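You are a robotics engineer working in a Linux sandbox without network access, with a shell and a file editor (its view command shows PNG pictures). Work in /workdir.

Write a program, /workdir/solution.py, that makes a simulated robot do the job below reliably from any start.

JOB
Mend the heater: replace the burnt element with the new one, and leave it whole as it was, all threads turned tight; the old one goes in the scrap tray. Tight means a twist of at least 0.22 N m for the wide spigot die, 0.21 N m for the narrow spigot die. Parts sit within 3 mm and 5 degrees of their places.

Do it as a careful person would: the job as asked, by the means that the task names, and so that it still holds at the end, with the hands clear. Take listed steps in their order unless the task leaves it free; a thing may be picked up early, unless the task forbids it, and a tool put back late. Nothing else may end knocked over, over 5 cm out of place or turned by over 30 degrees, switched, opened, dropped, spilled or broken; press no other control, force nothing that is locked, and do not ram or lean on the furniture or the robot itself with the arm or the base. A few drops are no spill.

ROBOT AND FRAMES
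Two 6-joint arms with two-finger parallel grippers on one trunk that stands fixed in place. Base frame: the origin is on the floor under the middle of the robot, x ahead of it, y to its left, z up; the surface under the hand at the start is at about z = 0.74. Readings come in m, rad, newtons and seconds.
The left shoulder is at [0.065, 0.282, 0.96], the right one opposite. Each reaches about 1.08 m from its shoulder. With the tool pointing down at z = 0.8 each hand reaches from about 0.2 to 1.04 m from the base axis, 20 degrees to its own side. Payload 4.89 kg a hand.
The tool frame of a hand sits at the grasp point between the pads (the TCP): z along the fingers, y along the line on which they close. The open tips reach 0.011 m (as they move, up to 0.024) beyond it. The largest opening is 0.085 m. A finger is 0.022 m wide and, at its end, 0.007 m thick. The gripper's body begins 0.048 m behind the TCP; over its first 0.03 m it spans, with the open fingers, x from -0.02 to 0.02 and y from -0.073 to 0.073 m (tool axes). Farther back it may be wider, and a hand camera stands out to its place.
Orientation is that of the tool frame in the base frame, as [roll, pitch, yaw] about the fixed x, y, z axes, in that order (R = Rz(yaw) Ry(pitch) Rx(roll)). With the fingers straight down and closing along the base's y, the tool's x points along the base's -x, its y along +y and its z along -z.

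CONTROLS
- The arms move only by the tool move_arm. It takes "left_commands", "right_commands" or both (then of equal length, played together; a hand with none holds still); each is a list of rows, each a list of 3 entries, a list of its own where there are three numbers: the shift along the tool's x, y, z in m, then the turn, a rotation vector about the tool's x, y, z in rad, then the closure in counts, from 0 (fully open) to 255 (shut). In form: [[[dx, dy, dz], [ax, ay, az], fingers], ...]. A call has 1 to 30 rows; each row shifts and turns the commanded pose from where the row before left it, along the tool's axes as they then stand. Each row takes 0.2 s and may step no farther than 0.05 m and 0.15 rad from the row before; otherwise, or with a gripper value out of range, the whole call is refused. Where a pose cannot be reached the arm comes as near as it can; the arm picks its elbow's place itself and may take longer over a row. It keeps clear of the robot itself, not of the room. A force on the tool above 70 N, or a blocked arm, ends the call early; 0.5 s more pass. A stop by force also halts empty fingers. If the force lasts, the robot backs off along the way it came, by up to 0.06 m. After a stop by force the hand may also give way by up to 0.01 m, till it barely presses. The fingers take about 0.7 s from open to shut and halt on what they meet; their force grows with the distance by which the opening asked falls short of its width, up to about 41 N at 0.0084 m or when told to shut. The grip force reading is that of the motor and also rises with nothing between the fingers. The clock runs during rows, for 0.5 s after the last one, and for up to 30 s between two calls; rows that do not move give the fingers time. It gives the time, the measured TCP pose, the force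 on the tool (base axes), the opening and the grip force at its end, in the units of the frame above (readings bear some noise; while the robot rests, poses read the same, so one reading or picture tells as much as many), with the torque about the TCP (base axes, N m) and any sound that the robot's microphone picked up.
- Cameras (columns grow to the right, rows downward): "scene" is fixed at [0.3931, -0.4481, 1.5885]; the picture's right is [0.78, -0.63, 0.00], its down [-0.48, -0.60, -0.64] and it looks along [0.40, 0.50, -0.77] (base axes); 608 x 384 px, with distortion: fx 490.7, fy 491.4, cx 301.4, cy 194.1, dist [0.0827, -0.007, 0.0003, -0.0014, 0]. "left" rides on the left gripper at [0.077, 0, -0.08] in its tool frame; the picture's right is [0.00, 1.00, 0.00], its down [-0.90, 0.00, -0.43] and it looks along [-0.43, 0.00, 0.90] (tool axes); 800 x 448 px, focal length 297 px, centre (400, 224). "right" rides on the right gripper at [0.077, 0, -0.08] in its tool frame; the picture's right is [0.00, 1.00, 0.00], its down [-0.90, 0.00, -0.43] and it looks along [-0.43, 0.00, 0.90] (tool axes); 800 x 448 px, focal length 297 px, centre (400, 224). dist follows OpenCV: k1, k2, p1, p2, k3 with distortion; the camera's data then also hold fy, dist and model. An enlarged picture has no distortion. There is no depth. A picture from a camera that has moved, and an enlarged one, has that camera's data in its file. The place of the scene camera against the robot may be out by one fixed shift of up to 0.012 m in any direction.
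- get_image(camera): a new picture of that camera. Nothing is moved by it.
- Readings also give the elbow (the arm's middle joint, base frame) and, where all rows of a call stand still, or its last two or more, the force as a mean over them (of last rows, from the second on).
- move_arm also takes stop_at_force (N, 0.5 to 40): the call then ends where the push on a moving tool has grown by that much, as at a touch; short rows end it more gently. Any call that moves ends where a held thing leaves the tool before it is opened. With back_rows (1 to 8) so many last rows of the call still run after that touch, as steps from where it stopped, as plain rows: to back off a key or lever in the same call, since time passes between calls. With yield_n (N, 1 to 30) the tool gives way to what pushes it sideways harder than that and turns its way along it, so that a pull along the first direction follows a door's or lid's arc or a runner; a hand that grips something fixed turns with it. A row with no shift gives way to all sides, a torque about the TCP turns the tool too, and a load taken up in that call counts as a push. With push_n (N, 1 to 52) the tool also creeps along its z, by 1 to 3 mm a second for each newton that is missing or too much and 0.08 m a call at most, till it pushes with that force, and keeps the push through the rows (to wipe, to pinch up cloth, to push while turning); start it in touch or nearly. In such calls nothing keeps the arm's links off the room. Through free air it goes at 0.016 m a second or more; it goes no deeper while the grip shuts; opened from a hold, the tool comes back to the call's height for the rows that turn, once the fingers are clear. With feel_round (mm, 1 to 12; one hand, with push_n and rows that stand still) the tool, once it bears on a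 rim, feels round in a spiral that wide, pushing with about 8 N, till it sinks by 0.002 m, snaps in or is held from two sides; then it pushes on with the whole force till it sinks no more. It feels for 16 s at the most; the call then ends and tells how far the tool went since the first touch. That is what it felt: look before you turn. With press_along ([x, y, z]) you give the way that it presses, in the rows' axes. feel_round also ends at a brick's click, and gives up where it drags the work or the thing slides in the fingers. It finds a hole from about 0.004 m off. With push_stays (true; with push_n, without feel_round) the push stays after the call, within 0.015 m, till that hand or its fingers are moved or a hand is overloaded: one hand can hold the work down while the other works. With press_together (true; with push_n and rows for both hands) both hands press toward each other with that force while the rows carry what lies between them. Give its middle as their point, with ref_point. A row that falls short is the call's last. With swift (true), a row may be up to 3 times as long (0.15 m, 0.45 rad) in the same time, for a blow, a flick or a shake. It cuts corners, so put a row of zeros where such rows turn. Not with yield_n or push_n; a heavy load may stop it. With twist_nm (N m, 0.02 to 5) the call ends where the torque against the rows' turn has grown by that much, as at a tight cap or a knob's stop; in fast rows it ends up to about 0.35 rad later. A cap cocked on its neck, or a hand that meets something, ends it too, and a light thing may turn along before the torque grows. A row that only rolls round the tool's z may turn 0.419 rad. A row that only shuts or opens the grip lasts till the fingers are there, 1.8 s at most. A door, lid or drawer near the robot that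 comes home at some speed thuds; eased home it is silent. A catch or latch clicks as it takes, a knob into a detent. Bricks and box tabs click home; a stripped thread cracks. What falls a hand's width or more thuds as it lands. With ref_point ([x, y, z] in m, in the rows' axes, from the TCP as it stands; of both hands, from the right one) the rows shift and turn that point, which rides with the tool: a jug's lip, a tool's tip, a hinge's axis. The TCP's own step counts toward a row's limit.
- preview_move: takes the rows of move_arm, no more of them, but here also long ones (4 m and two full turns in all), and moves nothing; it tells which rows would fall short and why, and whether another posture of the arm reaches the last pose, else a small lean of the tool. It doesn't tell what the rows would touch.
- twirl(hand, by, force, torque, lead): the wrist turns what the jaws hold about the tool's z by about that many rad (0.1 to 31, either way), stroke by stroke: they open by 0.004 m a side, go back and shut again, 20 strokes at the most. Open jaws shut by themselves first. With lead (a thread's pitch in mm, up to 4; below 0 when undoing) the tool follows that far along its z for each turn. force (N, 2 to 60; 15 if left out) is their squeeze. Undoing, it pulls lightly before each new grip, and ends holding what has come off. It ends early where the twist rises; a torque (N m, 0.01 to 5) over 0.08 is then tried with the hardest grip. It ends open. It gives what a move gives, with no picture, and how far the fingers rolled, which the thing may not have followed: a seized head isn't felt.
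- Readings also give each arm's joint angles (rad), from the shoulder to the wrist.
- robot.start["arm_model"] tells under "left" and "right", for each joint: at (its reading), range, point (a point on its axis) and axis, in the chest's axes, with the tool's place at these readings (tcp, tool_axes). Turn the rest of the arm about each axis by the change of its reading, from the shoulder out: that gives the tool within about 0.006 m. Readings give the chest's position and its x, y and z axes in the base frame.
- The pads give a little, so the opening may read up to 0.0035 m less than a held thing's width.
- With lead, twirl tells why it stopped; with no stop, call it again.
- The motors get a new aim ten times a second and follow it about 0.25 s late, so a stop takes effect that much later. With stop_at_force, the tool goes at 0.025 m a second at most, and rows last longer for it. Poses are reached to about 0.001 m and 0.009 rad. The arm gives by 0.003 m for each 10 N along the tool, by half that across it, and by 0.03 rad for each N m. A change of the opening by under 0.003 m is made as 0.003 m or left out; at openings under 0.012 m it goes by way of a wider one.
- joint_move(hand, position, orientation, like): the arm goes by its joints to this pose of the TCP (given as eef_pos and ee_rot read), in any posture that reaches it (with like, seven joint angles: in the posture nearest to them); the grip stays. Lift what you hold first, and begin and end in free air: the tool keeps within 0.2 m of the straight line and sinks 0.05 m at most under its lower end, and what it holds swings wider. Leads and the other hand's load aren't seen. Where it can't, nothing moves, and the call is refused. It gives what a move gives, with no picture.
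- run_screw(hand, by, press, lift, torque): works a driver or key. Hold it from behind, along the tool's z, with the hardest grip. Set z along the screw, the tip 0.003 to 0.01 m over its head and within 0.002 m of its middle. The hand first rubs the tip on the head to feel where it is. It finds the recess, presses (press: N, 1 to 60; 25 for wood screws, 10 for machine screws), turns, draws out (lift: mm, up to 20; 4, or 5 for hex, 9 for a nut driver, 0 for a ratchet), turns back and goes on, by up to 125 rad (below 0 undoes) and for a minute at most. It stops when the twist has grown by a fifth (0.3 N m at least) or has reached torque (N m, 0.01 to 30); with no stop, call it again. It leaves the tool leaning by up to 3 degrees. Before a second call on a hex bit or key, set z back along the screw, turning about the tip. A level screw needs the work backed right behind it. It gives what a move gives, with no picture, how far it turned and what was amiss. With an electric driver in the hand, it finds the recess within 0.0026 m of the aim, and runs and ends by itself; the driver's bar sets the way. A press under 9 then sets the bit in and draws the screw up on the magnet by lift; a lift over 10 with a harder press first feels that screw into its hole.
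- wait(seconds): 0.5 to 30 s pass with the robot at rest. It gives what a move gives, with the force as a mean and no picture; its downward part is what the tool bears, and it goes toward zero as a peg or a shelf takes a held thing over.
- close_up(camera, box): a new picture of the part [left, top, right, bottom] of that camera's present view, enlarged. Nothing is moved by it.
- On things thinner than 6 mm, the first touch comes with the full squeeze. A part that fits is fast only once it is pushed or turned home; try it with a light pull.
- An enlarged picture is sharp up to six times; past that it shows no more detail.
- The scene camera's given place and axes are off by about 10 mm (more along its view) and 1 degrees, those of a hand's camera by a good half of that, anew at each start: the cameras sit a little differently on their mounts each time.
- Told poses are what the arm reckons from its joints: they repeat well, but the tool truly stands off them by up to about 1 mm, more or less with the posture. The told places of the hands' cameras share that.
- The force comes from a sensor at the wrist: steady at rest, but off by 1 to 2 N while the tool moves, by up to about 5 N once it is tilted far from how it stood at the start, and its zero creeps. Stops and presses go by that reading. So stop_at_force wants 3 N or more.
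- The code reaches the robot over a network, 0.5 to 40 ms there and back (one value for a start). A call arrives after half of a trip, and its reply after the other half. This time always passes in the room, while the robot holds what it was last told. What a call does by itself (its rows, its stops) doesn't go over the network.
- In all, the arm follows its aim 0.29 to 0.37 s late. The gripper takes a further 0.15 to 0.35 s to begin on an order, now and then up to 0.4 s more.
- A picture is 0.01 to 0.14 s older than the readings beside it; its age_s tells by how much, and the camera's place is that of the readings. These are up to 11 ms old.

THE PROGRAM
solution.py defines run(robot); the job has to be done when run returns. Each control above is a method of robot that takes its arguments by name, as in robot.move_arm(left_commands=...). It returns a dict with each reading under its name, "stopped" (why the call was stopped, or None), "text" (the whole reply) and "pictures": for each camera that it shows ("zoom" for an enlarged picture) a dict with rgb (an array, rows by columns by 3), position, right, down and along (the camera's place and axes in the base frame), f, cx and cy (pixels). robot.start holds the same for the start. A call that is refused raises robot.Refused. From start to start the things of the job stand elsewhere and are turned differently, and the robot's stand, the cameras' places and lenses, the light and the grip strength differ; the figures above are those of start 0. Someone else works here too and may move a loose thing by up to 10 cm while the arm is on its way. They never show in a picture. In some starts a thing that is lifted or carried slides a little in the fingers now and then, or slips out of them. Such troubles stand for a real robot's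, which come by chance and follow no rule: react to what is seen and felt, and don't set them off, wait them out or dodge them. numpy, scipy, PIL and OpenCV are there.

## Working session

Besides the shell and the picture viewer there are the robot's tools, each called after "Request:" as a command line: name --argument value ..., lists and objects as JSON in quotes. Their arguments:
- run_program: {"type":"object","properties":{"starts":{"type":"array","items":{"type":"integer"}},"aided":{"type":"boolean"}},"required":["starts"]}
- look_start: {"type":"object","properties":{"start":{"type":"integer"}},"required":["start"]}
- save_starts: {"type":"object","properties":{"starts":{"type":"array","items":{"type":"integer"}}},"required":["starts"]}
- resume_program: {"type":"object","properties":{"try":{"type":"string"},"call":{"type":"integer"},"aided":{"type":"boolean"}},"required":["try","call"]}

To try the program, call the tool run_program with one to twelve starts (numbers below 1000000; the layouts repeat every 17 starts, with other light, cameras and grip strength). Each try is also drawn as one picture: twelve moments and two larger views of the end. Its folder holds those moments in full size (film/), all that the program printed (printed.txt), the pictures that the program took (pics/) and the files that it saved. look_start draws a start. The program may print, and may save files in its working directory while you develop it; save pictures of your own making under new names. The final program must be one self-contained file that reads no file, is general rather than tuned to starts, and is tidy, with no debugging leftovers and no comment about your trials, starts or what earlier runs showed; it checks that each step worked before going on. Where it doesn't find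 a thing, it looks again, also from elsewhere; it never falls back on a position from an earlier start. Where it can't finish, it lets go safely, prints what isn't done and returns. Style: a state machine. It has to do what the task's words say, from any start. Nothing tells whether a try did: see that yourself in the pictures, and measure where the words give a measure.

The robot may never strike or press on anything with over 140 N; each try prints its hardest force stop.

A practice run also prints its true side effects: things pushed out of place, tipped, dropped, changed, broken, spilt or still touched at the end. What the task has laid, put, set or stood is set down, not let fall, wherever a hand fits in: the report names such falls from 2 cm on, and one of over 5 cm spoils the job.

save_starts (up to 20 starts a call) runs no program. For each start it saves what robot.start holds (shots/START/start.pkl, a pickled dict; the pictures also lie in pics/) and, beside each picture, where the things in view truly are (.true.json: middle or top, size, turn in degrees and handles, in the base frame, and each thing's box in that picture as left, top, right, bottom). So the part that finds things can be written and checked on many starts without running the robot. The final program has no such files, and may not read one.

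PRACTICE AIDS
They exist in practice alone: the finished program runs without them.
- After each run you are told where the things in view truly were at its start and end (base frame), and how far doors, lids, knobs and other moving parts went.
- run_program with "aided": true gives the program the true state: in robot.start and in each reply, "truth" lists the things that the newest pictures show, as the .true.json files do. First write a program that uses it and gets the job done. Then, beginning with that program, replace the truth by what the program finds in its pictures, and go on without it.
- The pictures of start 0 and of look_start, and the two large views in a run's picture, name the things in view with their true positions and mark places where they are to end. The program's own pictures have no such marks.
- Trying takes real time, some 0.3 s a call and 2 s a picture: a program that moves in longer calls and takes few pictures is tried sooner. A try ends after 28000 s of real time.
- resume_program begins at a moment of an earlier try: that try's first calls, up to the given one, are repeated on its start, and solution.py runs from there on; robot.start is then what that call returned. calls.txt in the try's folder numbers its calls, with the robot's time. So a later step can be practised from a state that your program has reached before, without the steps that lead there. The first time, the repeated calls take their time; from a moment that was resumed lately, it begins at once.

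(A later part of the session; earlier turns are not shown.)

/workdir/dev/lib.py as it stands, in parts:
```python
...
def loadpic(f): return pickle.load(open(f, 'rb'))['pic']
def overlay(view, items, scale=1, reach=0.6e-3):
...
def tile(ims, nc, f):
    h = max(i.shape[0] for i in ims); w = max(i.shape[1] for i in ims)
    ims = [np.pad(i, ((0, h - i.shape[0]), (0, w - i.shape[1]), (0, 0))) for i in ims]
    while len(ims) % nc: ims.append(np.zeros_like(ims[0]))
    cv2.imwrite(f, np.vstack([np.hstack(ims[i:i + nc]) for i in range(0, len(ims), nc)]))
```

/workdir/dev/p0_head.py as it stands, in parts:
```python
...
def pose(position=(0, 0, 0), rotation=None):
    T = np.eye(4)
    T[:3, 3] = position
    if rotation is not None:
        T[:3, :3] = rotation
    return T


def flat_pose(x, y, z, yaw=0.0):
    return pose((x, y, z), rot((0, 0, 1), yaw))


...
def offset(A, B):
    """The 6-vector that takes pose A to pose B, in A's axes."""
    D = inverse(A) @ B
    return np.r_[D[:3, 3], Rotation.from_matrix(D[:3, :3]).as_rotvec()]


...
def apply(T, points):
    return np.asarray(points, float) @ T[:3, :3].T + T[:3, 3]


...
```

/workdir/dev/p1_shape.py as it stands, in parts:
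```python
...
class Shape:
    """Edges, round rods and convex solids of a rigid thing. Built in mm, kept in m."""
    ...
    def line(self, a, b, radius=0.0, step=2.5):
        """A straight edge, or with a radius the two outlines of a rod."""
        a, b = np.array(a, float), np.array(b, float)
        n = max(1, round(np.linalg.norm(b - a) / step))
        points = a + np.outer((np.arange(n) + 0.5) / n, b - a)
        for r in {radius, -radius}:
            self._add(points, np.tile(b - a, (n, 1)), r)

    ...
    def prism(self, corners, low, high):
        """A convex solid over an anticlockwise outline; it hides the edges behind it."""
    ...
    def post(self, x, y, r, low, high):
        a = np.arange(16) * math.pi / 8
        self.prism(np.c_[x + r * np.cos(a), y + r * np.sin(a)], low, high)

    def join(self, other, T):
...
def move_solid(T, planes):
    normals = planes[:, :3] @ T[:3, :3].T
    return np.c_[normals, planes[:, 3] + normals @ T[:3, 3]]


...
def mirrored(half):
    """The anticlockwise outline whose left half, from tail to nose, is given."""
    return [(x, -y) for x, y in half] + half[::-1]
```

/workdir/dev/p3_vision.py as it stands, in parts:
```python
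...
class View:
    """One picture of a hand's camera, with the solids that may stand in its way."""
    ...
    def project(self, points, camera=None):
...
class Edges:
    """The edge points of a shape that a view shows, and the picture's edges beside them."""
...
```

View /tmp/a.png

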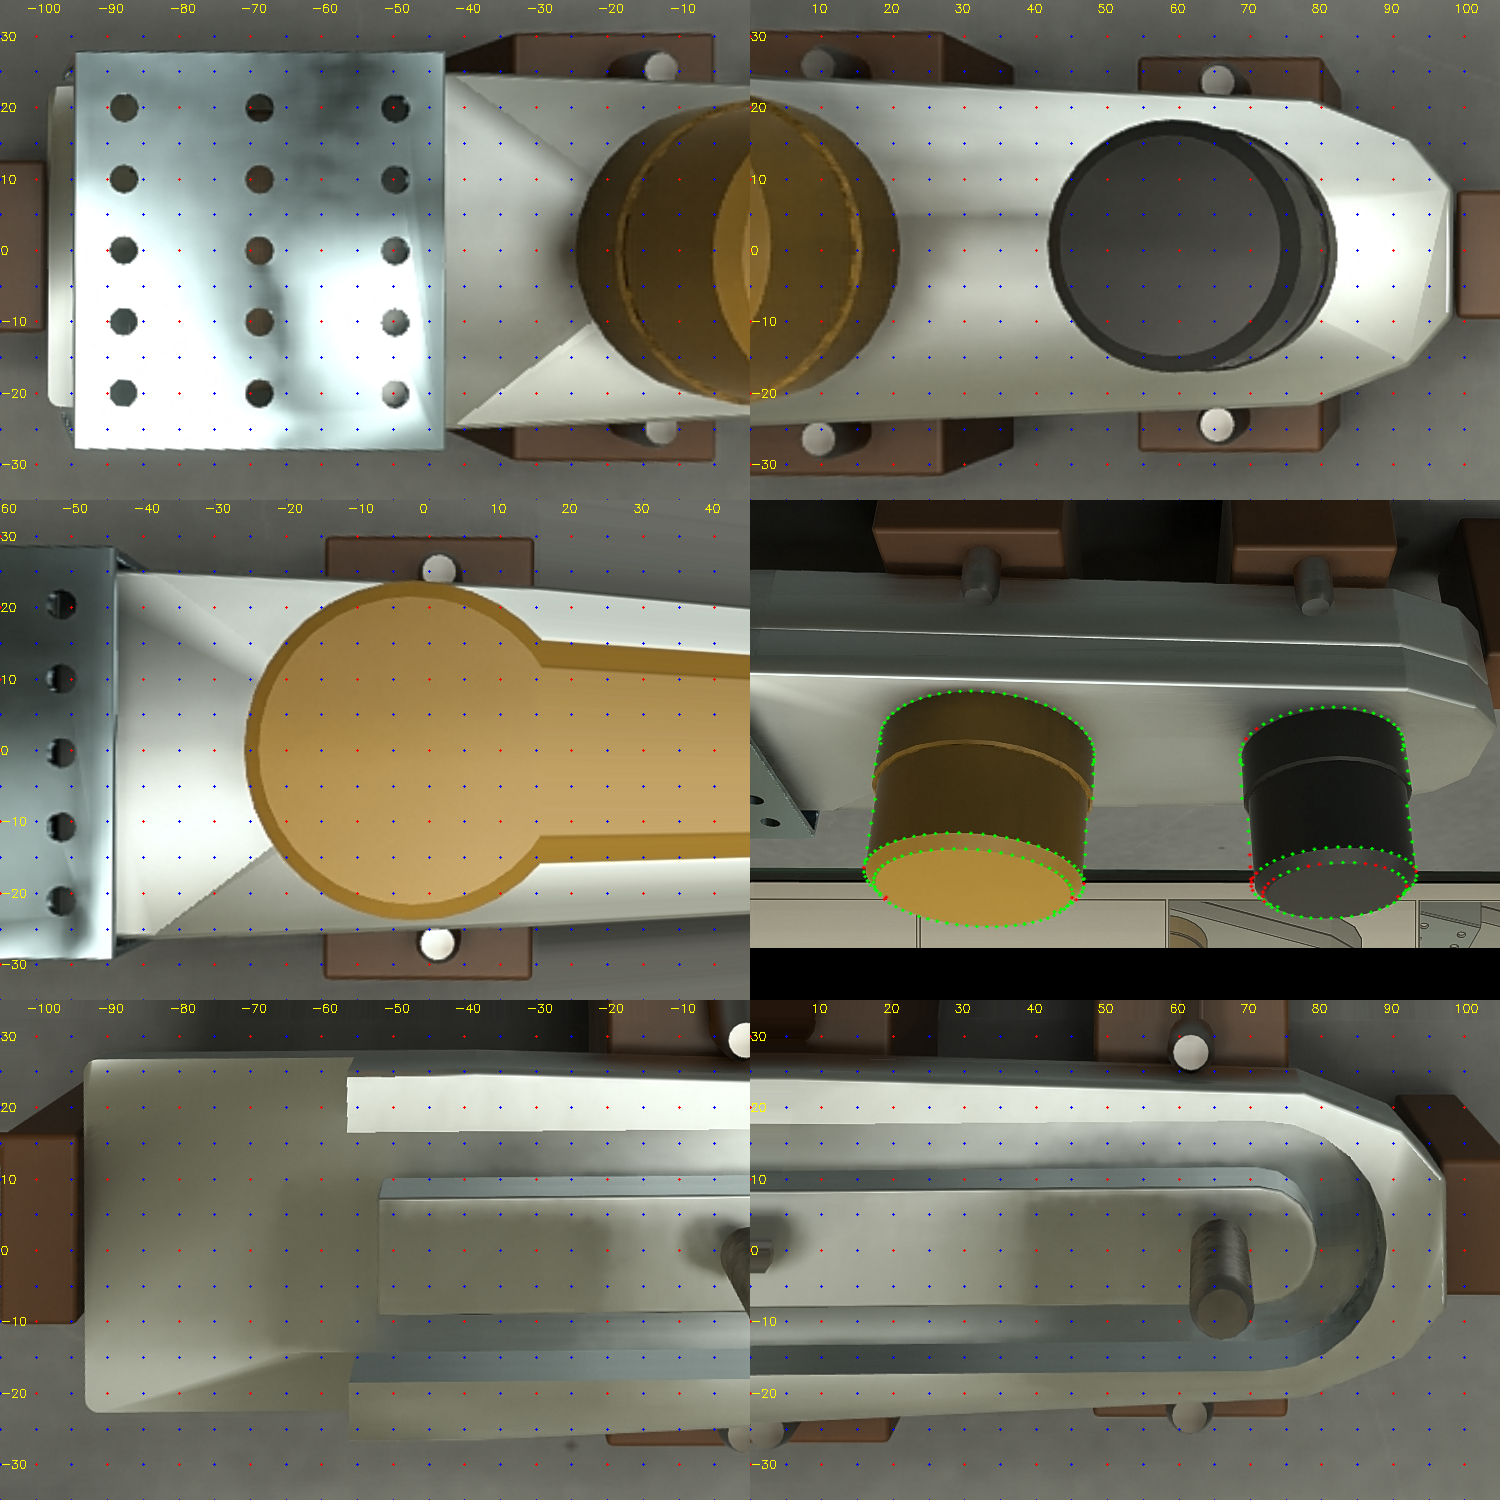

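```bash
cd /workdir && cat > dev/p2_parts.py <<'EOF'


# The heater's frame: x towards its nose, z up, the origin under the wide die's stud.

STUD_PITCH = 66
PLATE_SIDE = [(-52, 26), (-38, 26), (78, 21.6), (92, 15.6), (98, 8.6)]


def die_shape(r):
    s = Shape()
    s.arc(0, 0, 30, r - 2)
    s.arc(0, 0, 28, r)
    s.arc(0, 0, 0, r + 1)
    s.line((0, 0, 13), (0, 0, 28), radius=r)
    s.line((0, 0, 0), (0, 0, 11), radius=r + 1)
    s.post(0, 0, r, 0, 28)
    s.post(0, 0, r + 1, 0, 11)
    s.post(0, 0, r - 2, 28, 30)
    return s


def plate_shape():
    s = Shape()
    outline = mirrored(PLATE_SIDE)
    s.rim(outline, 9.7)
    s.rim(outline, 0.3)
    for x in (0, STUD_PITCH):
        s.arc(x, 0, 10, 4.6, step=0.8)
    s.prism(outline, 0, 10)
    return s


def shield_shape():
    s = Shape()
    s.rim(box(-26, 26, -28, 28), 22.5)
    for y in (-28, 28):
        s.line((-26, y, 0), (26, y, 0))
        for x in (-26, 26):
            s.line((x, y, 0), (x, y, 22))
    for x in (-19, 0, 19):
        for y in range(-20, 21, 10):
            s.arc(x, y, 22.5, 2)
    s.prism(box(-26, 26, -28, 28), 21, 22.5)
    s.prism(box(-26, 26, -28, -26.6), 0, 22)
    s.prism(box(-26, 26, 26.6, 28), 0, 22)
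    return s


def element_shape():
    s = Shape()
    block, bend = box(-6, 6, -20, 20), 133.5
    s.rim(block, 21.8)
    s.rim(block, 0.2)
    for x, y in block:
        s.line((x, y, 1), (x, y, 21))
    for y in (-13, 13):
        s.line((6, y, 4), (bend, y, 4), radius=4, step=4)
        s.prism(box(6, bend + 10, y - 2.8, y + 2.8), 1.2, 6.8)
    s.arc(bend, 0, 4, 13, -math.pi / 2, math.pi, radius=4, step=2.5)
    s.prism(block, 0, 22)
    s.prism(box(bend + 10.2, bend + 15.8, -8, 8), 1.2, 6.8)
    return s


def grooved_shape():
    s = Shape()
    outline = mirrored([(-56.5, 26)] + PLATE_SIDE[1:])
    s.rim(outline, 13.8, closed=False)
    s.rim(outline, 0.2, closed=False)
    tail = [(-56.5, 26), (-96, 26), (-96, -26), (-56.5, -26)]
    s.rim(tail, 5.8, closed=False)
    s.rim(tail, 0.2, closed=False)
    for r, x in ((8.3, -52), (17.7, -56.5)):
        s.arc(71, 0, 14, r, -math.pi / 2, math.pi)
        for y in (-r, r):
            s.line((x, y, 14), (71, y, 14), step=4)
    s.line((-52, -8.3, 14), (-52, 8.3, 14), step=1.5)
    for y in (-1, 1):
        s.line((-56.5, 17.7 * y, 14), (-56.5, 26 * y, 14), step=1.5)
    for x in (0, STUD_PITCH):
        s.arc(x, 0, 34, 3, step=0.8)
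        s.line((x, 0, 15), (x, 0, 32), radius=4, step=1.5)
        s.post(x, 0, 3.7, 14, 33)
    s.prism(outline, 0, 14)
    s.prism(box(-96, -56.5, -26, 26), 0, 6)
    return s


def tray_shape():
    s = Shape()
    for z, grow in ((25, 0), (25, -3), (0, 0)):
        for side in (-1, 1):
            s.line((-95, side * (45 + grow), z), (95, side * (45 + grow), z), step=5)
            s.line((side * (105 + grow), -35, z), (side * (105 + grow), 35, z), step=4)
    s.prism(box(-105, 105, -45, 45), 0, 25)
    return s
EOF
cat >> dev/lib.py <<'EOF'
def fingers_old(T, gap):
    s = Shape(); h = gap / 2 / MM
    for k in (1, -1):
        for y0, y1, z0, z1, w in ((h, h + 8, -20, 24, 11), (h + 4, h + 24, -45, 2, 14), (h + 4, 75, -90, -20, 20)):
            s.prism(box(-w, w, min(k * y0, k * y1), max(k * y0, k * y1)), z0, z1)
    return [move_solid(T, p) for p in s.solids]
def report(shape, items):
    """mean signed miss (mm, along image normal) per edge label"""
    acc = {}
    for view, T in items:
        e = Edges(view, shape, T, 1.0e-3)
        if not e.count: continue
        lab = np.array(shape.labels)[e.keep]
        J = np.stack([((view.project(apply(T, e.local + d * 1e-4)) - e.pixels) * e.normals).sum(1) / 0.1 for d in np.eye(3)], 1)
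        for l in set(lab):
            m = (lab == l) & (e.strength > 0.3)
            if m.sum() >= 3:
                j = J[m].mean(0); k = np.abs(j[:2]).argmax()
                acc.setdefault(l, []).append('%s%+.1f(%d%%)' % ('xy'[k], np.median(e.found[m] / J[m, k]), 100 * m.sum() / (lab == l).sum()))
    L = np.array(shape.labels)
    for l in sorted(acc):
        p = shape.points[L == l] * 1000
        if np.linalg.norm(p[0] - p[-1]) > 2.5 * np.linalg.norm(p[0] - p[1]): print(l, p[0].round(0), p[-1].round(0), shape.radii[L == l][0] * 1000 or '', ' '.join(acc[l]))
EOF
cat > dev/t1.py <<'EOF'
exec(open('/workdir/dev/lib.py').read())
M, H = pickle.load(open('/workdir/dev/cal1.pkl', 'rb'))
g = lambda r, n: View(loadpic(f'/workdir/runs/{r}_start1/{n}.pkl'), M)
flat = [.003, .003, .0002, 1e-3, 1e-3, .02]
G = grooved_shape(); vs = [g('007', n) for n in ('g0', 'g1', 'g2')]
f = Fit(G, H, vs, flat); print(f.quality, offset(H, f.pose)); report(G, [(v, f.pose) for v in vs])
ims = [overlay(v, [(G, f.pose)]) for v in vs[1:]]
E = element_shape(); a = math.radians(87); T = flat_pose(0.747 + 0.0695 * math.cos(a), -0.241 + 0.0695 * math.sin(a), 0.75, a + math.pi)
vs = [g('003', 's3'), g('003', 's4')]
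f = Fit(E, T, vs, flat); print(f.quality, offset(T, f.pose)); report(E, [(v, f.pose) for v in vs])
ims += [overlay(v, [(E, f.pose)]) for v in vs]
Y = tray_shape(); T = flat_pose(0.599, -0.203, 0.75, math.pi / 2); v = g('003', 's5')
f = Fit(Y, T, [v], flat); print(f.quality, offset(T, f.pose)); report(Y, [(v, f.pose)])
ims += [overlay(v, [(Y, f.pose)])]
S = shield_shape(); T = H @ pose((-0.0687, 0, 0.0075)); vs = [g('003', 's0'), g('003', 's2'), g('002', 'hz0'), g('002', 'hz2')]
f = Fit(S, T, vs, [.003, .003, .001, 1e-3, 1e-3, .02]); print(f.quality, offset(T, f.pose)); report(S, [(v, f.pose) for v in vs])
ims += [overlay(vs[1], [(S, f.pose)])]
tile(ims, 2, '/tmp/a.png')
EOF
python3 dev/t1.py
```

```text
0.74361414 [-0.0003 -0.0005 -0.0002  0.0002  0.0002  0.0138]
0 [-55. -26.  14.] [-39. -26.  14.]  y-0.2(57%) y+0.2(71%)
1 [-37. -26.  14.] [ 77. -22.  14.]  y-0.3(100%) y+0.1(100%) y+0.4(93%)
2 [ 79. -21.  14.] [ 91. -16.  14.]  y+0.0(100%)
3 [ 93. -15.  14.] [97. -9. 14.]  x-0.1(100%)
4 [98. -7. 14.] [98.  7. 14.]  x-0.2(100%)
5 [97.  9. 14.] [93. 15. 14.]  x-0.3(100%)
6 [91. 16. 14.] [79. 21. 14.]  y-0.1(100%)
7 [77. 22. 14.] [-37.  26.  14.]  y-1.2(100%) y-0.5(100%) y-0.2(100%)
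8 [-39.  26.  14.] [-55.  26.  14.]  y-1.1(100%) y-0.6(100%)
14 [97.  9.  0.] [93. 15.  0.]  x+0.3(100%)
15 [91. 16.  0.] [79. 21.  0.]  y+0.1(100%)
16 [77. 22.  0.] [-37.  26.   0.]  y-0.2(100%) y+0.1(96%)
17 [-39.  26.   0.] [-55.  26.   0.]  y+0.0(100%)
18 [-58.  26.   6.] [-95.  26.   6.]  y-0.1(93%) y+0.4(93%)
19 [-96.  25.   6.] [-96. -25.   6.]  x-0.2(100%) x-0.1(95%)
20 [-95. -26.   6.] [-58. -26.   6.]  y-0.1(60%) y+0.2(75%)
21 [-58.  26.   0.] [-95.  26.   0.]  y+0.1(100%)
24 [72. -8. 14.] [72.  8. 14.]  x+0.1(100%)
25 [-50.  -8.  14.] [69. -8. 14.]  y-0.2(100%) y+0.4(85%) y+0.6(100%)
26 [-50.   8.  14.] [69.  8. 14.]  y-0.7(100%) y-0.2(100%) y+0.0(100%)
27 [ 72. -18.  14.] [72. 18. 14.]  x+0.5(100%)
28 [-55. -18.  14.] [ 69. -18.  14.]  y-0.0(100%) y+0.2(94%) y+0.4(100%)
29 [-55.  18.  14.] [69. 18. 14.]  y-0.9(100%) y-0.2(94%) y+0.1(100%)
30 [-52.  -8.  14.] [-52.   8.  14.]  x+0.4(90%) x+0.3(90%)
31 [-56. -18.  14.] [-56. -25.  14.]  x+0.3(100%) x+0.3(66%)
32 [-56.  18.  14.] [-56.  25.  14.]  x+0.4(83%) x+0.6(100%)
34 [ 0.  0. 16.] [ 0.  0. 31.] 4.0 x-0.6(54%) x+0.0(100%)
35 [ 0.  0. 16.] [ 0.  0. 31.] -4.0 y-0.1(90%) x-0.1(100%)
37 [66.  0. 16.] [66.  0. 31.] 4.0 x-0.0(100%)
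38 [66.  0. 16.] [66.  0. 31.] -4.0 x+0.0(100%)
0.47508645 [ 0.0009 -0.001  -0.0001 -0.      0.0001 -0.0019]
0 [ -5. -20.  22.] [  5. -20.  22.]  y+0.5(60%) y+0.2(80%)
1 [  6. -19.  22.] [ 6. 19. 22.]  x+1.0(56%)
2 [ 5. 20. 22.] [-5. 20. 22.]  y+0.3(60%) y-0.3(60%)
4 [ -5. -20.   0.] [  5. -20.   0.]  y-0.2(100%) y+0.3(80%)
12 [  8. -13.   4.] [132. -13.   4.] 4.0 y+0.2(100%) y-0.6(100%)
13 [  8. -13.   4.] [132. -13.   4.] -4.0 y-0.4(100%) y-0.6(100%)
14 [ 8. 13.  4.] [132.  13.   4.] 4.0 y+0.2(100%) y-0.3(100%)
15 [ 8. 13.  4.] [132.  13.   4.] -4.0 y+0.0(100%) y-0.7(100%)
16 [135. -13.   4.] [135.  13.   4.] 4.0 x-0.5(100%)
17 [135. -13.   4.] [135.  13.   4.] -4.0 x+0.0(100%)
0.52235407 [-0.0003  0.0003 -0.0001  0.0001  0.     -0.0052]
0 [-92. -45.  25.] [ 92. -45.  25.]  y+0.9(100%)
1 [-105.  -33.   25.] [-105.   33.   25.]  x+0.1(100%)
2 [-92.  45.  25.] [92. 45. 25.]  y-0.2(100%)
3 [105. -33.  25.] [105.  33.  25.]  x-0.1(100%)
4 [-92. -42.  25.] [ 92. -42.  25.]  y-0.1(100%)
5 [-102.  -33.   25.] [-102.   33.   25.]  x-0.8(100%)
6 [-92.  42.  25.] [92. 42. 25.]  y+0.8(100%)
7 [102. -33.  25.] [102.  33.  25.]  x+1.1(100%)
10 [-92.  45.   0.] [92. 45.  0.]  y+0.1(100%)
0.7763104 [ 0.0001 -0.     -0.0007 -0.0001 -0.      0.0001]
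0 [-25. -28.  22.] [ 25. -28.  22.]  y-0.2(38%) y-0.4(95%) y+0.5(85%) y+0.0(100%)
1 [ 26. -27.  22.] [26. 27. 22.]  x-0.2(81%) x-0.1(100%) x+0.1(77%) x+0.1(100%)
2 [25. 28. 22.] [-25.  28.  22.]  y+0.1(100%) y-0.7(100%) y+0.3(100%) y-0.2(100%)
3 [-26.  27.  22.] [-26. -27.  22.]  x-0.2(100%) x-1.4(100%) x+0.1(95%) x+0.2(100%)
5 [-26. -28.   1.] [-26. -28.  21.]  y+0.6(100%) x-0.0(88%)
6 [ 26. -28.   1.] [ 26. -28.  21.]  x+0.3(75%)
7 [-25.  28.   0.] [25. 28.  0.]  y-0.3(76%) y+0.4(90%)
8 [-26.  28.   1.] [-26.  28.  21.]  x-0.1(100%) y-0.4(100%) y+0.3(100%) x+0.3(88%)
9 [26. 28.  1.] [26. 28. 21.]  x-0.2(100%)
```

View /tmp/a.png

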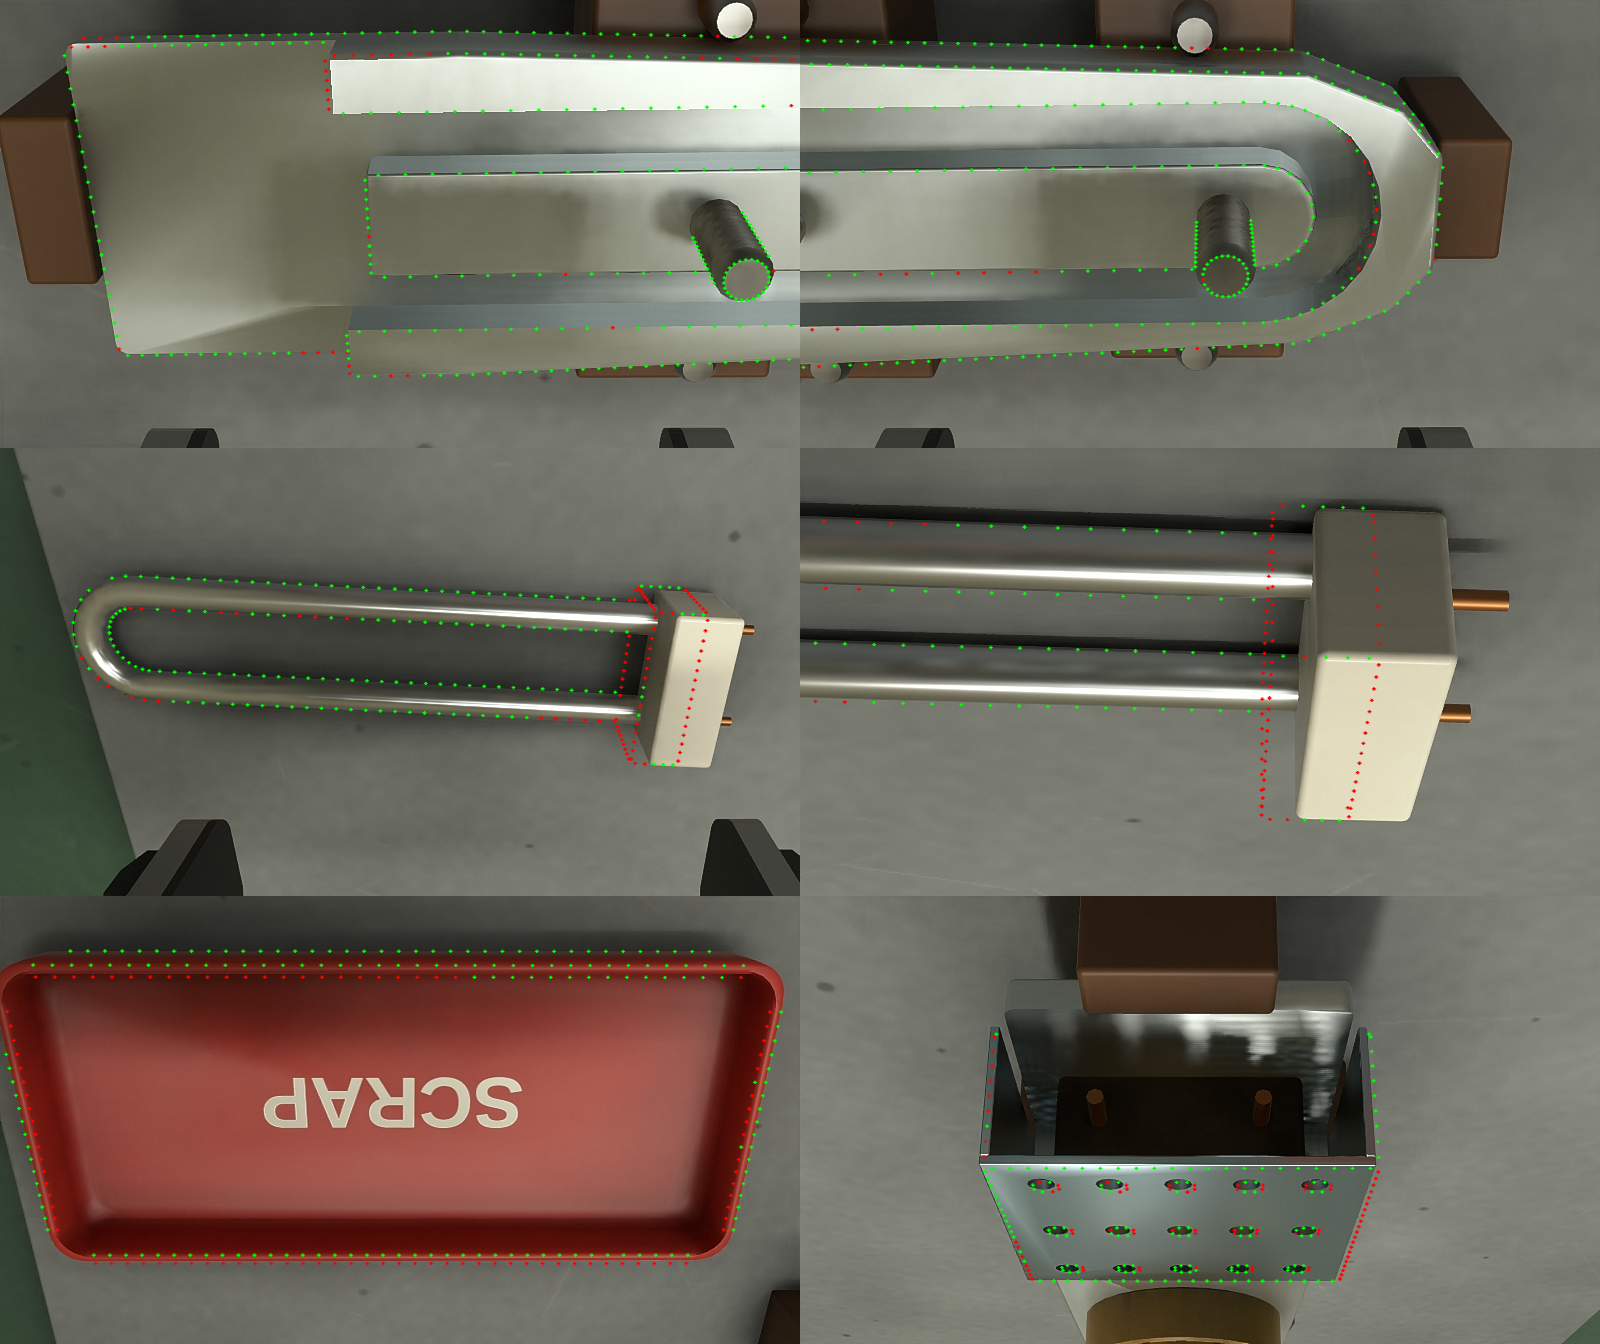

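```bash
cd /workdir && sed -i 's/block, bend = box(-6, 6, -20, 20), 133.5/block, bend = box(-8, 8, -20, 20), 140/; s/s.line((6, y, 4), (bend, y, 4), radius=4, step=4)/s.line((8, y, 4), (bend, y, 4), radius=4, step=4)/; s/s.prism(box(6, bend + 10/s.prism(box(8, bend + 10/' dev/p2_parts.py && cat > dev/t1.py <<'EOF'
exec(open('/workdir/dev/lib.py').read())
M, H = pickle.load(open('/workdir/dev/cal1.pkl', 'rb'))
g = lambda r, n: View(loadpic(f'/workdir/runs/{r}_start1/{n}.pkl'), M)
flat = [.003, .003, .0002, 1e-3, 1e-3, .02]
S = Shape().join(die_shape(20), pose((0, 0, 0.024))).join(die_shape(15), pose((0.066, 0, 0.024))).join(shield_shape(), pose((-0.068, 0, 0.0075))).join(plate_shape(), pose((0, 0, 0.014)))
vs = [g('002', f'hz{k}') for k in range(6)]
for extra in ([], [g('003', n) for n in ('s0', 's1', 's2')]):
  for sz in (1e-5, 0.003):
    f = Fit(S, H, vs + extra, [.003, .003, sz, 1e-4, 1e-4, .01], reach=0.003, mount_spread=[.005] * 3 + [.01] * 3)
    print(f.quality, offset(flat_pose(0.684, 0.040, 0.780, math.pi / 2), f.pose), offset(np.eye(4), f.mount_error))
f = Fit(S, H, vs, [.003, .003, 1e-5, 1e-4, 1e-4, .01], reach=0.003, mount_spread=[.005] * 3 + [.01] * 3)
M, H = f.mount_error, f.pose
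for n in ['hz%d' % k for k in range(6)] + ['h%d' % k for k in range(6)] + ['s0', 's1', 's2']:
    v = g('002' if n[0] == 'h' else '003', n)
    a = Fit(S, H, [v], [.003, .003, 1e-5, 1e-4, 1e-4, .01]); b = Fit(S, H, [v], [.003, .003, .003, 1e-4, 1e-4, .01])
    print(n, round(a.quality, 2), (offset(H, a.pose) * 1000)[[0, 1, 5]].round(2), round(b.quality, 2), (offset(H, b.pose) * 1000)[[0, 1, 2, 5]].round(2))
vs = [g('002', f'hz{k}') for k in range(6)]
its = [(v, Fit(S, H, [v], [.003, .003, .003, 1e-4, 1e-4, .01]).pose) for v in vs]
report(S, its)
E = element_shape(); a = math.radians(87); T = flat_pose(0.747 + 0.075 * math.cos(a), -0.241 + 0.075 * math.sin(a), 0.75, a + math.pi)
vs = [g('003', 's3'), g('003', 's4')]
its = [(v, Fit(E, T, [v], [.003, .003, .001, 1e-3, 1e-3, .02]).pose) for v in vs]; print([offset(T, t) for v, t in its]); report(E, its)
pickle.dump((M, H), open('/workdir/dev/cal1.pkl', 'wb'))
EOF
python3 dev/t1.py
```

```text
0.7464992 [ 0.0007  0.0002  0.0001  0.     -0.     -0.0025] [ 0.0052 -0.0013 -0.0032 -0.018  -0.0063  0.0005]
0.747621 [ 0.0007  0.0002  0.0001  0.     -0.     -0.0025] [ 0.0052 -0.0013 -0.0032 -0.0181 -0.0062  0.0005]
0.70396894 [ 0.0007  0.0001  0.0001  0.     -0.     -0.0027] [ 0.0047 -0.0006 -0.0034 -0.014  -0.0027  0.0008]
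0.7047938 [ 0.0008  0.0001  0.0006  0.     -0.     -0.003 ] [ 0.0044 -0.0007 -0.0041 -0.0164 -0.0008  0.0019]
hz0 0.73 [-0.09  0.09 -2.06] 0.73 [-0.04  0.2   0.37 -1.99]
hz1 0.75 [ 0.13 -0.1  -1.93] 0.76 [ 0.36  0.04  0.53 -1.98]
hz2 0.87 [ 0.02 -0.19 -0.72] 0.82 [ 0.1  -0.18 -0.39 -0.38]
hz3 0.72 [ 0.72 -0.08  1.63] 0.65 [ 0.39 -0.09 -0.19  2.94]
hz4 0.66 [-0.33 -0.09  0.31] 0.73 [-0.54 -0.24 -0.44 -1.91]
hz5 0.82 [-0.15  0.21 -3.96] 0.81 [-0.05  0.23  0.45 -3.68]
h0 0.73 [-0.37 -0.06 -2.  ] 0.74 [-0.39 -0.1  -0.12 -2.19]
h1 0.74 [ 0.11 -0.11 -2.66] 0.74 [ 0.43  0.08  0.79 -2.17]
h2 0.82 [0.29 0.03 1.12] 0.91 [0.   0.07 0.94 0.94]
h3 0.75 [ 0.76 -0.03  2.91] 0.72 [ 0.72  0.03 -0.35  2.93]
h4 0.76 [-0.53 -0.15  0.21] 0.79 [-0.74 -0.41 -0.66 -3.26]
h5 0.79 [ 0.05  0.1  -1.79] 0.81 [ 0.31  0.16  0.59 -0.88]
s0 0.86 [-0.58 -0.2  -4.38] 0.86 [-0.56 -0.03  0.09 -4.83]
s1 0.76 [ 0.65 -0.54  1.12] 0.85 [ 0.38  0.35  0.63 -0.23]
s2 0.81 [-1.54 -0.89 -3.16] 0.82 [-1.45 -0.91 -0.04 -3.31]
3 [ 0.  0. 38.] [ 0.  0. 51.] 20.0 x+0.4(100%) y+0.2(100%) y-0.1(100%) y+0.2(100%)
4 [ 0.  0. 38.] [ 0.  0. 51.] -20.0 y+0.2(83%) x-0.1(100%) y-0.1(100%) y+0.2(100%)
5 [ 0.  0. 25.] [ 0.  0. 34.] -21.0 y+0.0(100%) x-0.2(100%) y-0.1(100%) y-0.0(100%)
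6 [ 0.  0. 25.] [ 0.  0. 34.] 21.0 x+0.1(100%) y+0.1(100%) y+0.0(100%) y-0.0(100%)
103 [66.  0. 38.] [66.  0. 51.] -15.0 x+0.2(100%) y+0.0(100%) y-0.4(100%)
104 [66.  0. 38.] [66.  0. 51.] 15.0 y+0.7(100%) x+0.2(100%) y+0.2(100%) y-0.2(100%)
105 [66.  0. 25.] [66.  0. 34.] 16.0 y+0.4(100%) x+0.5(100%) y+0.3(100%) y+0.5(100%)
106 [66.  0. 25.] [66.  0. 34.] -16.0 x+0.4(100%) y-0.1(100%) y+0.0(100%)
200 [-93. -28.  30.] [-43. -28.  30.]  y+0.3(85%) y+0.2(62%) y+0.1(100%) y+0.1(100%)
201 [-42. -27.  30.] [-42.  27.  30.]  x-0.0(77%) x+0.0(100%) x-0.0(100%) x+0.0(100%)
202 [-43.  28.  30.] [-93.  28.  30.]  y-0.1(100%) y-0.1(100%) y-0.1(100%) y+0.1(95%)
203 [-94.  27.  30.] [-94. -27.  30.]  x-0.0(100%) x+0.0(100%) x+0.0(22%)
205 [-94. -28.   9.] [-94. -28.  28.]  x-0.1(100%)
206 [-42. -28.   9.] [-42. -28.  28.]  x+0.0(100%) x-0.1(100%) y+0.0(88%) y-0.1(100%)
207 [-93.  28.   8.] [-43.  28.   8.]  y-0.0(90%) y-0.0(86%)
208 [-94.  28.   9.] [-94.  28.  28.]  y-0.0(88%) x+0.1(88%)
209 [-42.  28.   9.] [-42.  28.  28.]  y-0.1(100%) y-0.0(75%) y+0.0(100%)
300 [-51. -26.  24.] [-39. -26.  24.]  y+0.3(100%)
301 [-37. -26.  24.] [ 77. -22.  24.]  y+0.7(89%) y+0.3(77%) y-0.0(100%) y+0.3(100%) y-0.1(100%) y+0.2(95%)
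302 [ 79. -21.  24.] [ 91. -16.  24.]  y+0.0(100%) y-0.1(100%)
303 [ 93. -15.  24.] [97. -9. 24.]  x-0.1(100%) x-0.1(100%)
304 [98. -7. 24.] [98.  7. 24.]  x+0.0(100%) x+0.1(100%)
305 [97.  9. 24.] [93. 15. 24.]  x+0.6(100%) x+0.5(100%)
306 [91. 16. 24.] [79. 21. 24.]  y+0.3(100%) y-0.0(100%) y+0.2(100%)
307 [77. 22. 24.] [-37.  26.  24.]  y-0.1(100%) y-0.3(100%) y-0.1(100%) y-0.1(100%) y-0.5(100%) y-0.4(100%)
308 [-39.  26.  24.] [-51.  26.  24.]  y-0.4(100%)
313 [ 93. -15.  14.] [97. -9. 14.]  x+0.2(100%)
314 [98. -7. 14.] [98.  7. 14.]  x+0.0(100%)
315 [97.  9. 14.] [93. 15. 14.]  x+1.1(100%)
316 [91. 16. 14.] [79. 21. 14.]  y-1.1(100%)
317 [77. 22. 14.] [-37.  26.  14.]  y+0.5(88%) y+0.2(71%)
318 [-39.  26.  14.] [-51.  26.  14.]  y-0.1(100%)
[array([-0.0004, -0.0002,  0.0001,  0.    , -0.0001, -0.0042]), array([-0.0003, -0.0003, -0.0002,  0.    ,  0.0001, -0.0097])]
0 [ -7. -20.  22.] [  7. -20.  22.]  y-0.1(100%) y+0.4(100%)
1 [  8. -19.  22.] [ 8. 19. 22.]  x-0.1(100%) x-0.2(100%)
2 [ 7. 20. 22.] [-7. 20. 22.]  y-0.2(100%) y+0.2(100%)
3 [-8. 19. 22.] [ -8. -19.  22.]  x+0.3(100%) x+0.1(100%)
4 [ -7. -20.   0.] [  7. -20.   0.]  y+0.4(100%) y+0.2(100%)
5 [  8. -19.   0.] [ 8. 19.  0.]  x-0.0(72%) x-0.1(100%)
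8 [ -8. -20.   2.] [ -8. -20.  20.]  y+0.7(75%) x+0.2(100%)
9 [  8. -20.   2.] [  8. -20.  20.]  x-0.4(100%) x+0.0(100%)
10 [ 8. 20.  2.] [ 8. 20. 20.]  x-0.3(100%) x-0.1(85%)
12 [ 10. -13.   4.] [138. -13.   4.] 4.0 y+0.0(100%) y-0.3(100%)
13 [ 10. -13.   4.] [138. -13.   4.] -4.0 y-0.6(100%) y-0.2(100%)
14 [10. 13.  4.] [138.  13.   4.] 4.0 y+0.1(100%) y+0.1(100%)
15 [10. 13.  4.] [138.  13.   4.] -4.0 y-0.0(100%) y+0.0(100%)
16 [141. -13.   4.] [141.  13.   4.] 4.0 x-0.1(100%)
17 [141. -13.   4.] [141.  13.   4.] -4.0 x+0.6(100%)<string>:48: RuntimeWarning: divide by zero encountered in divide
```

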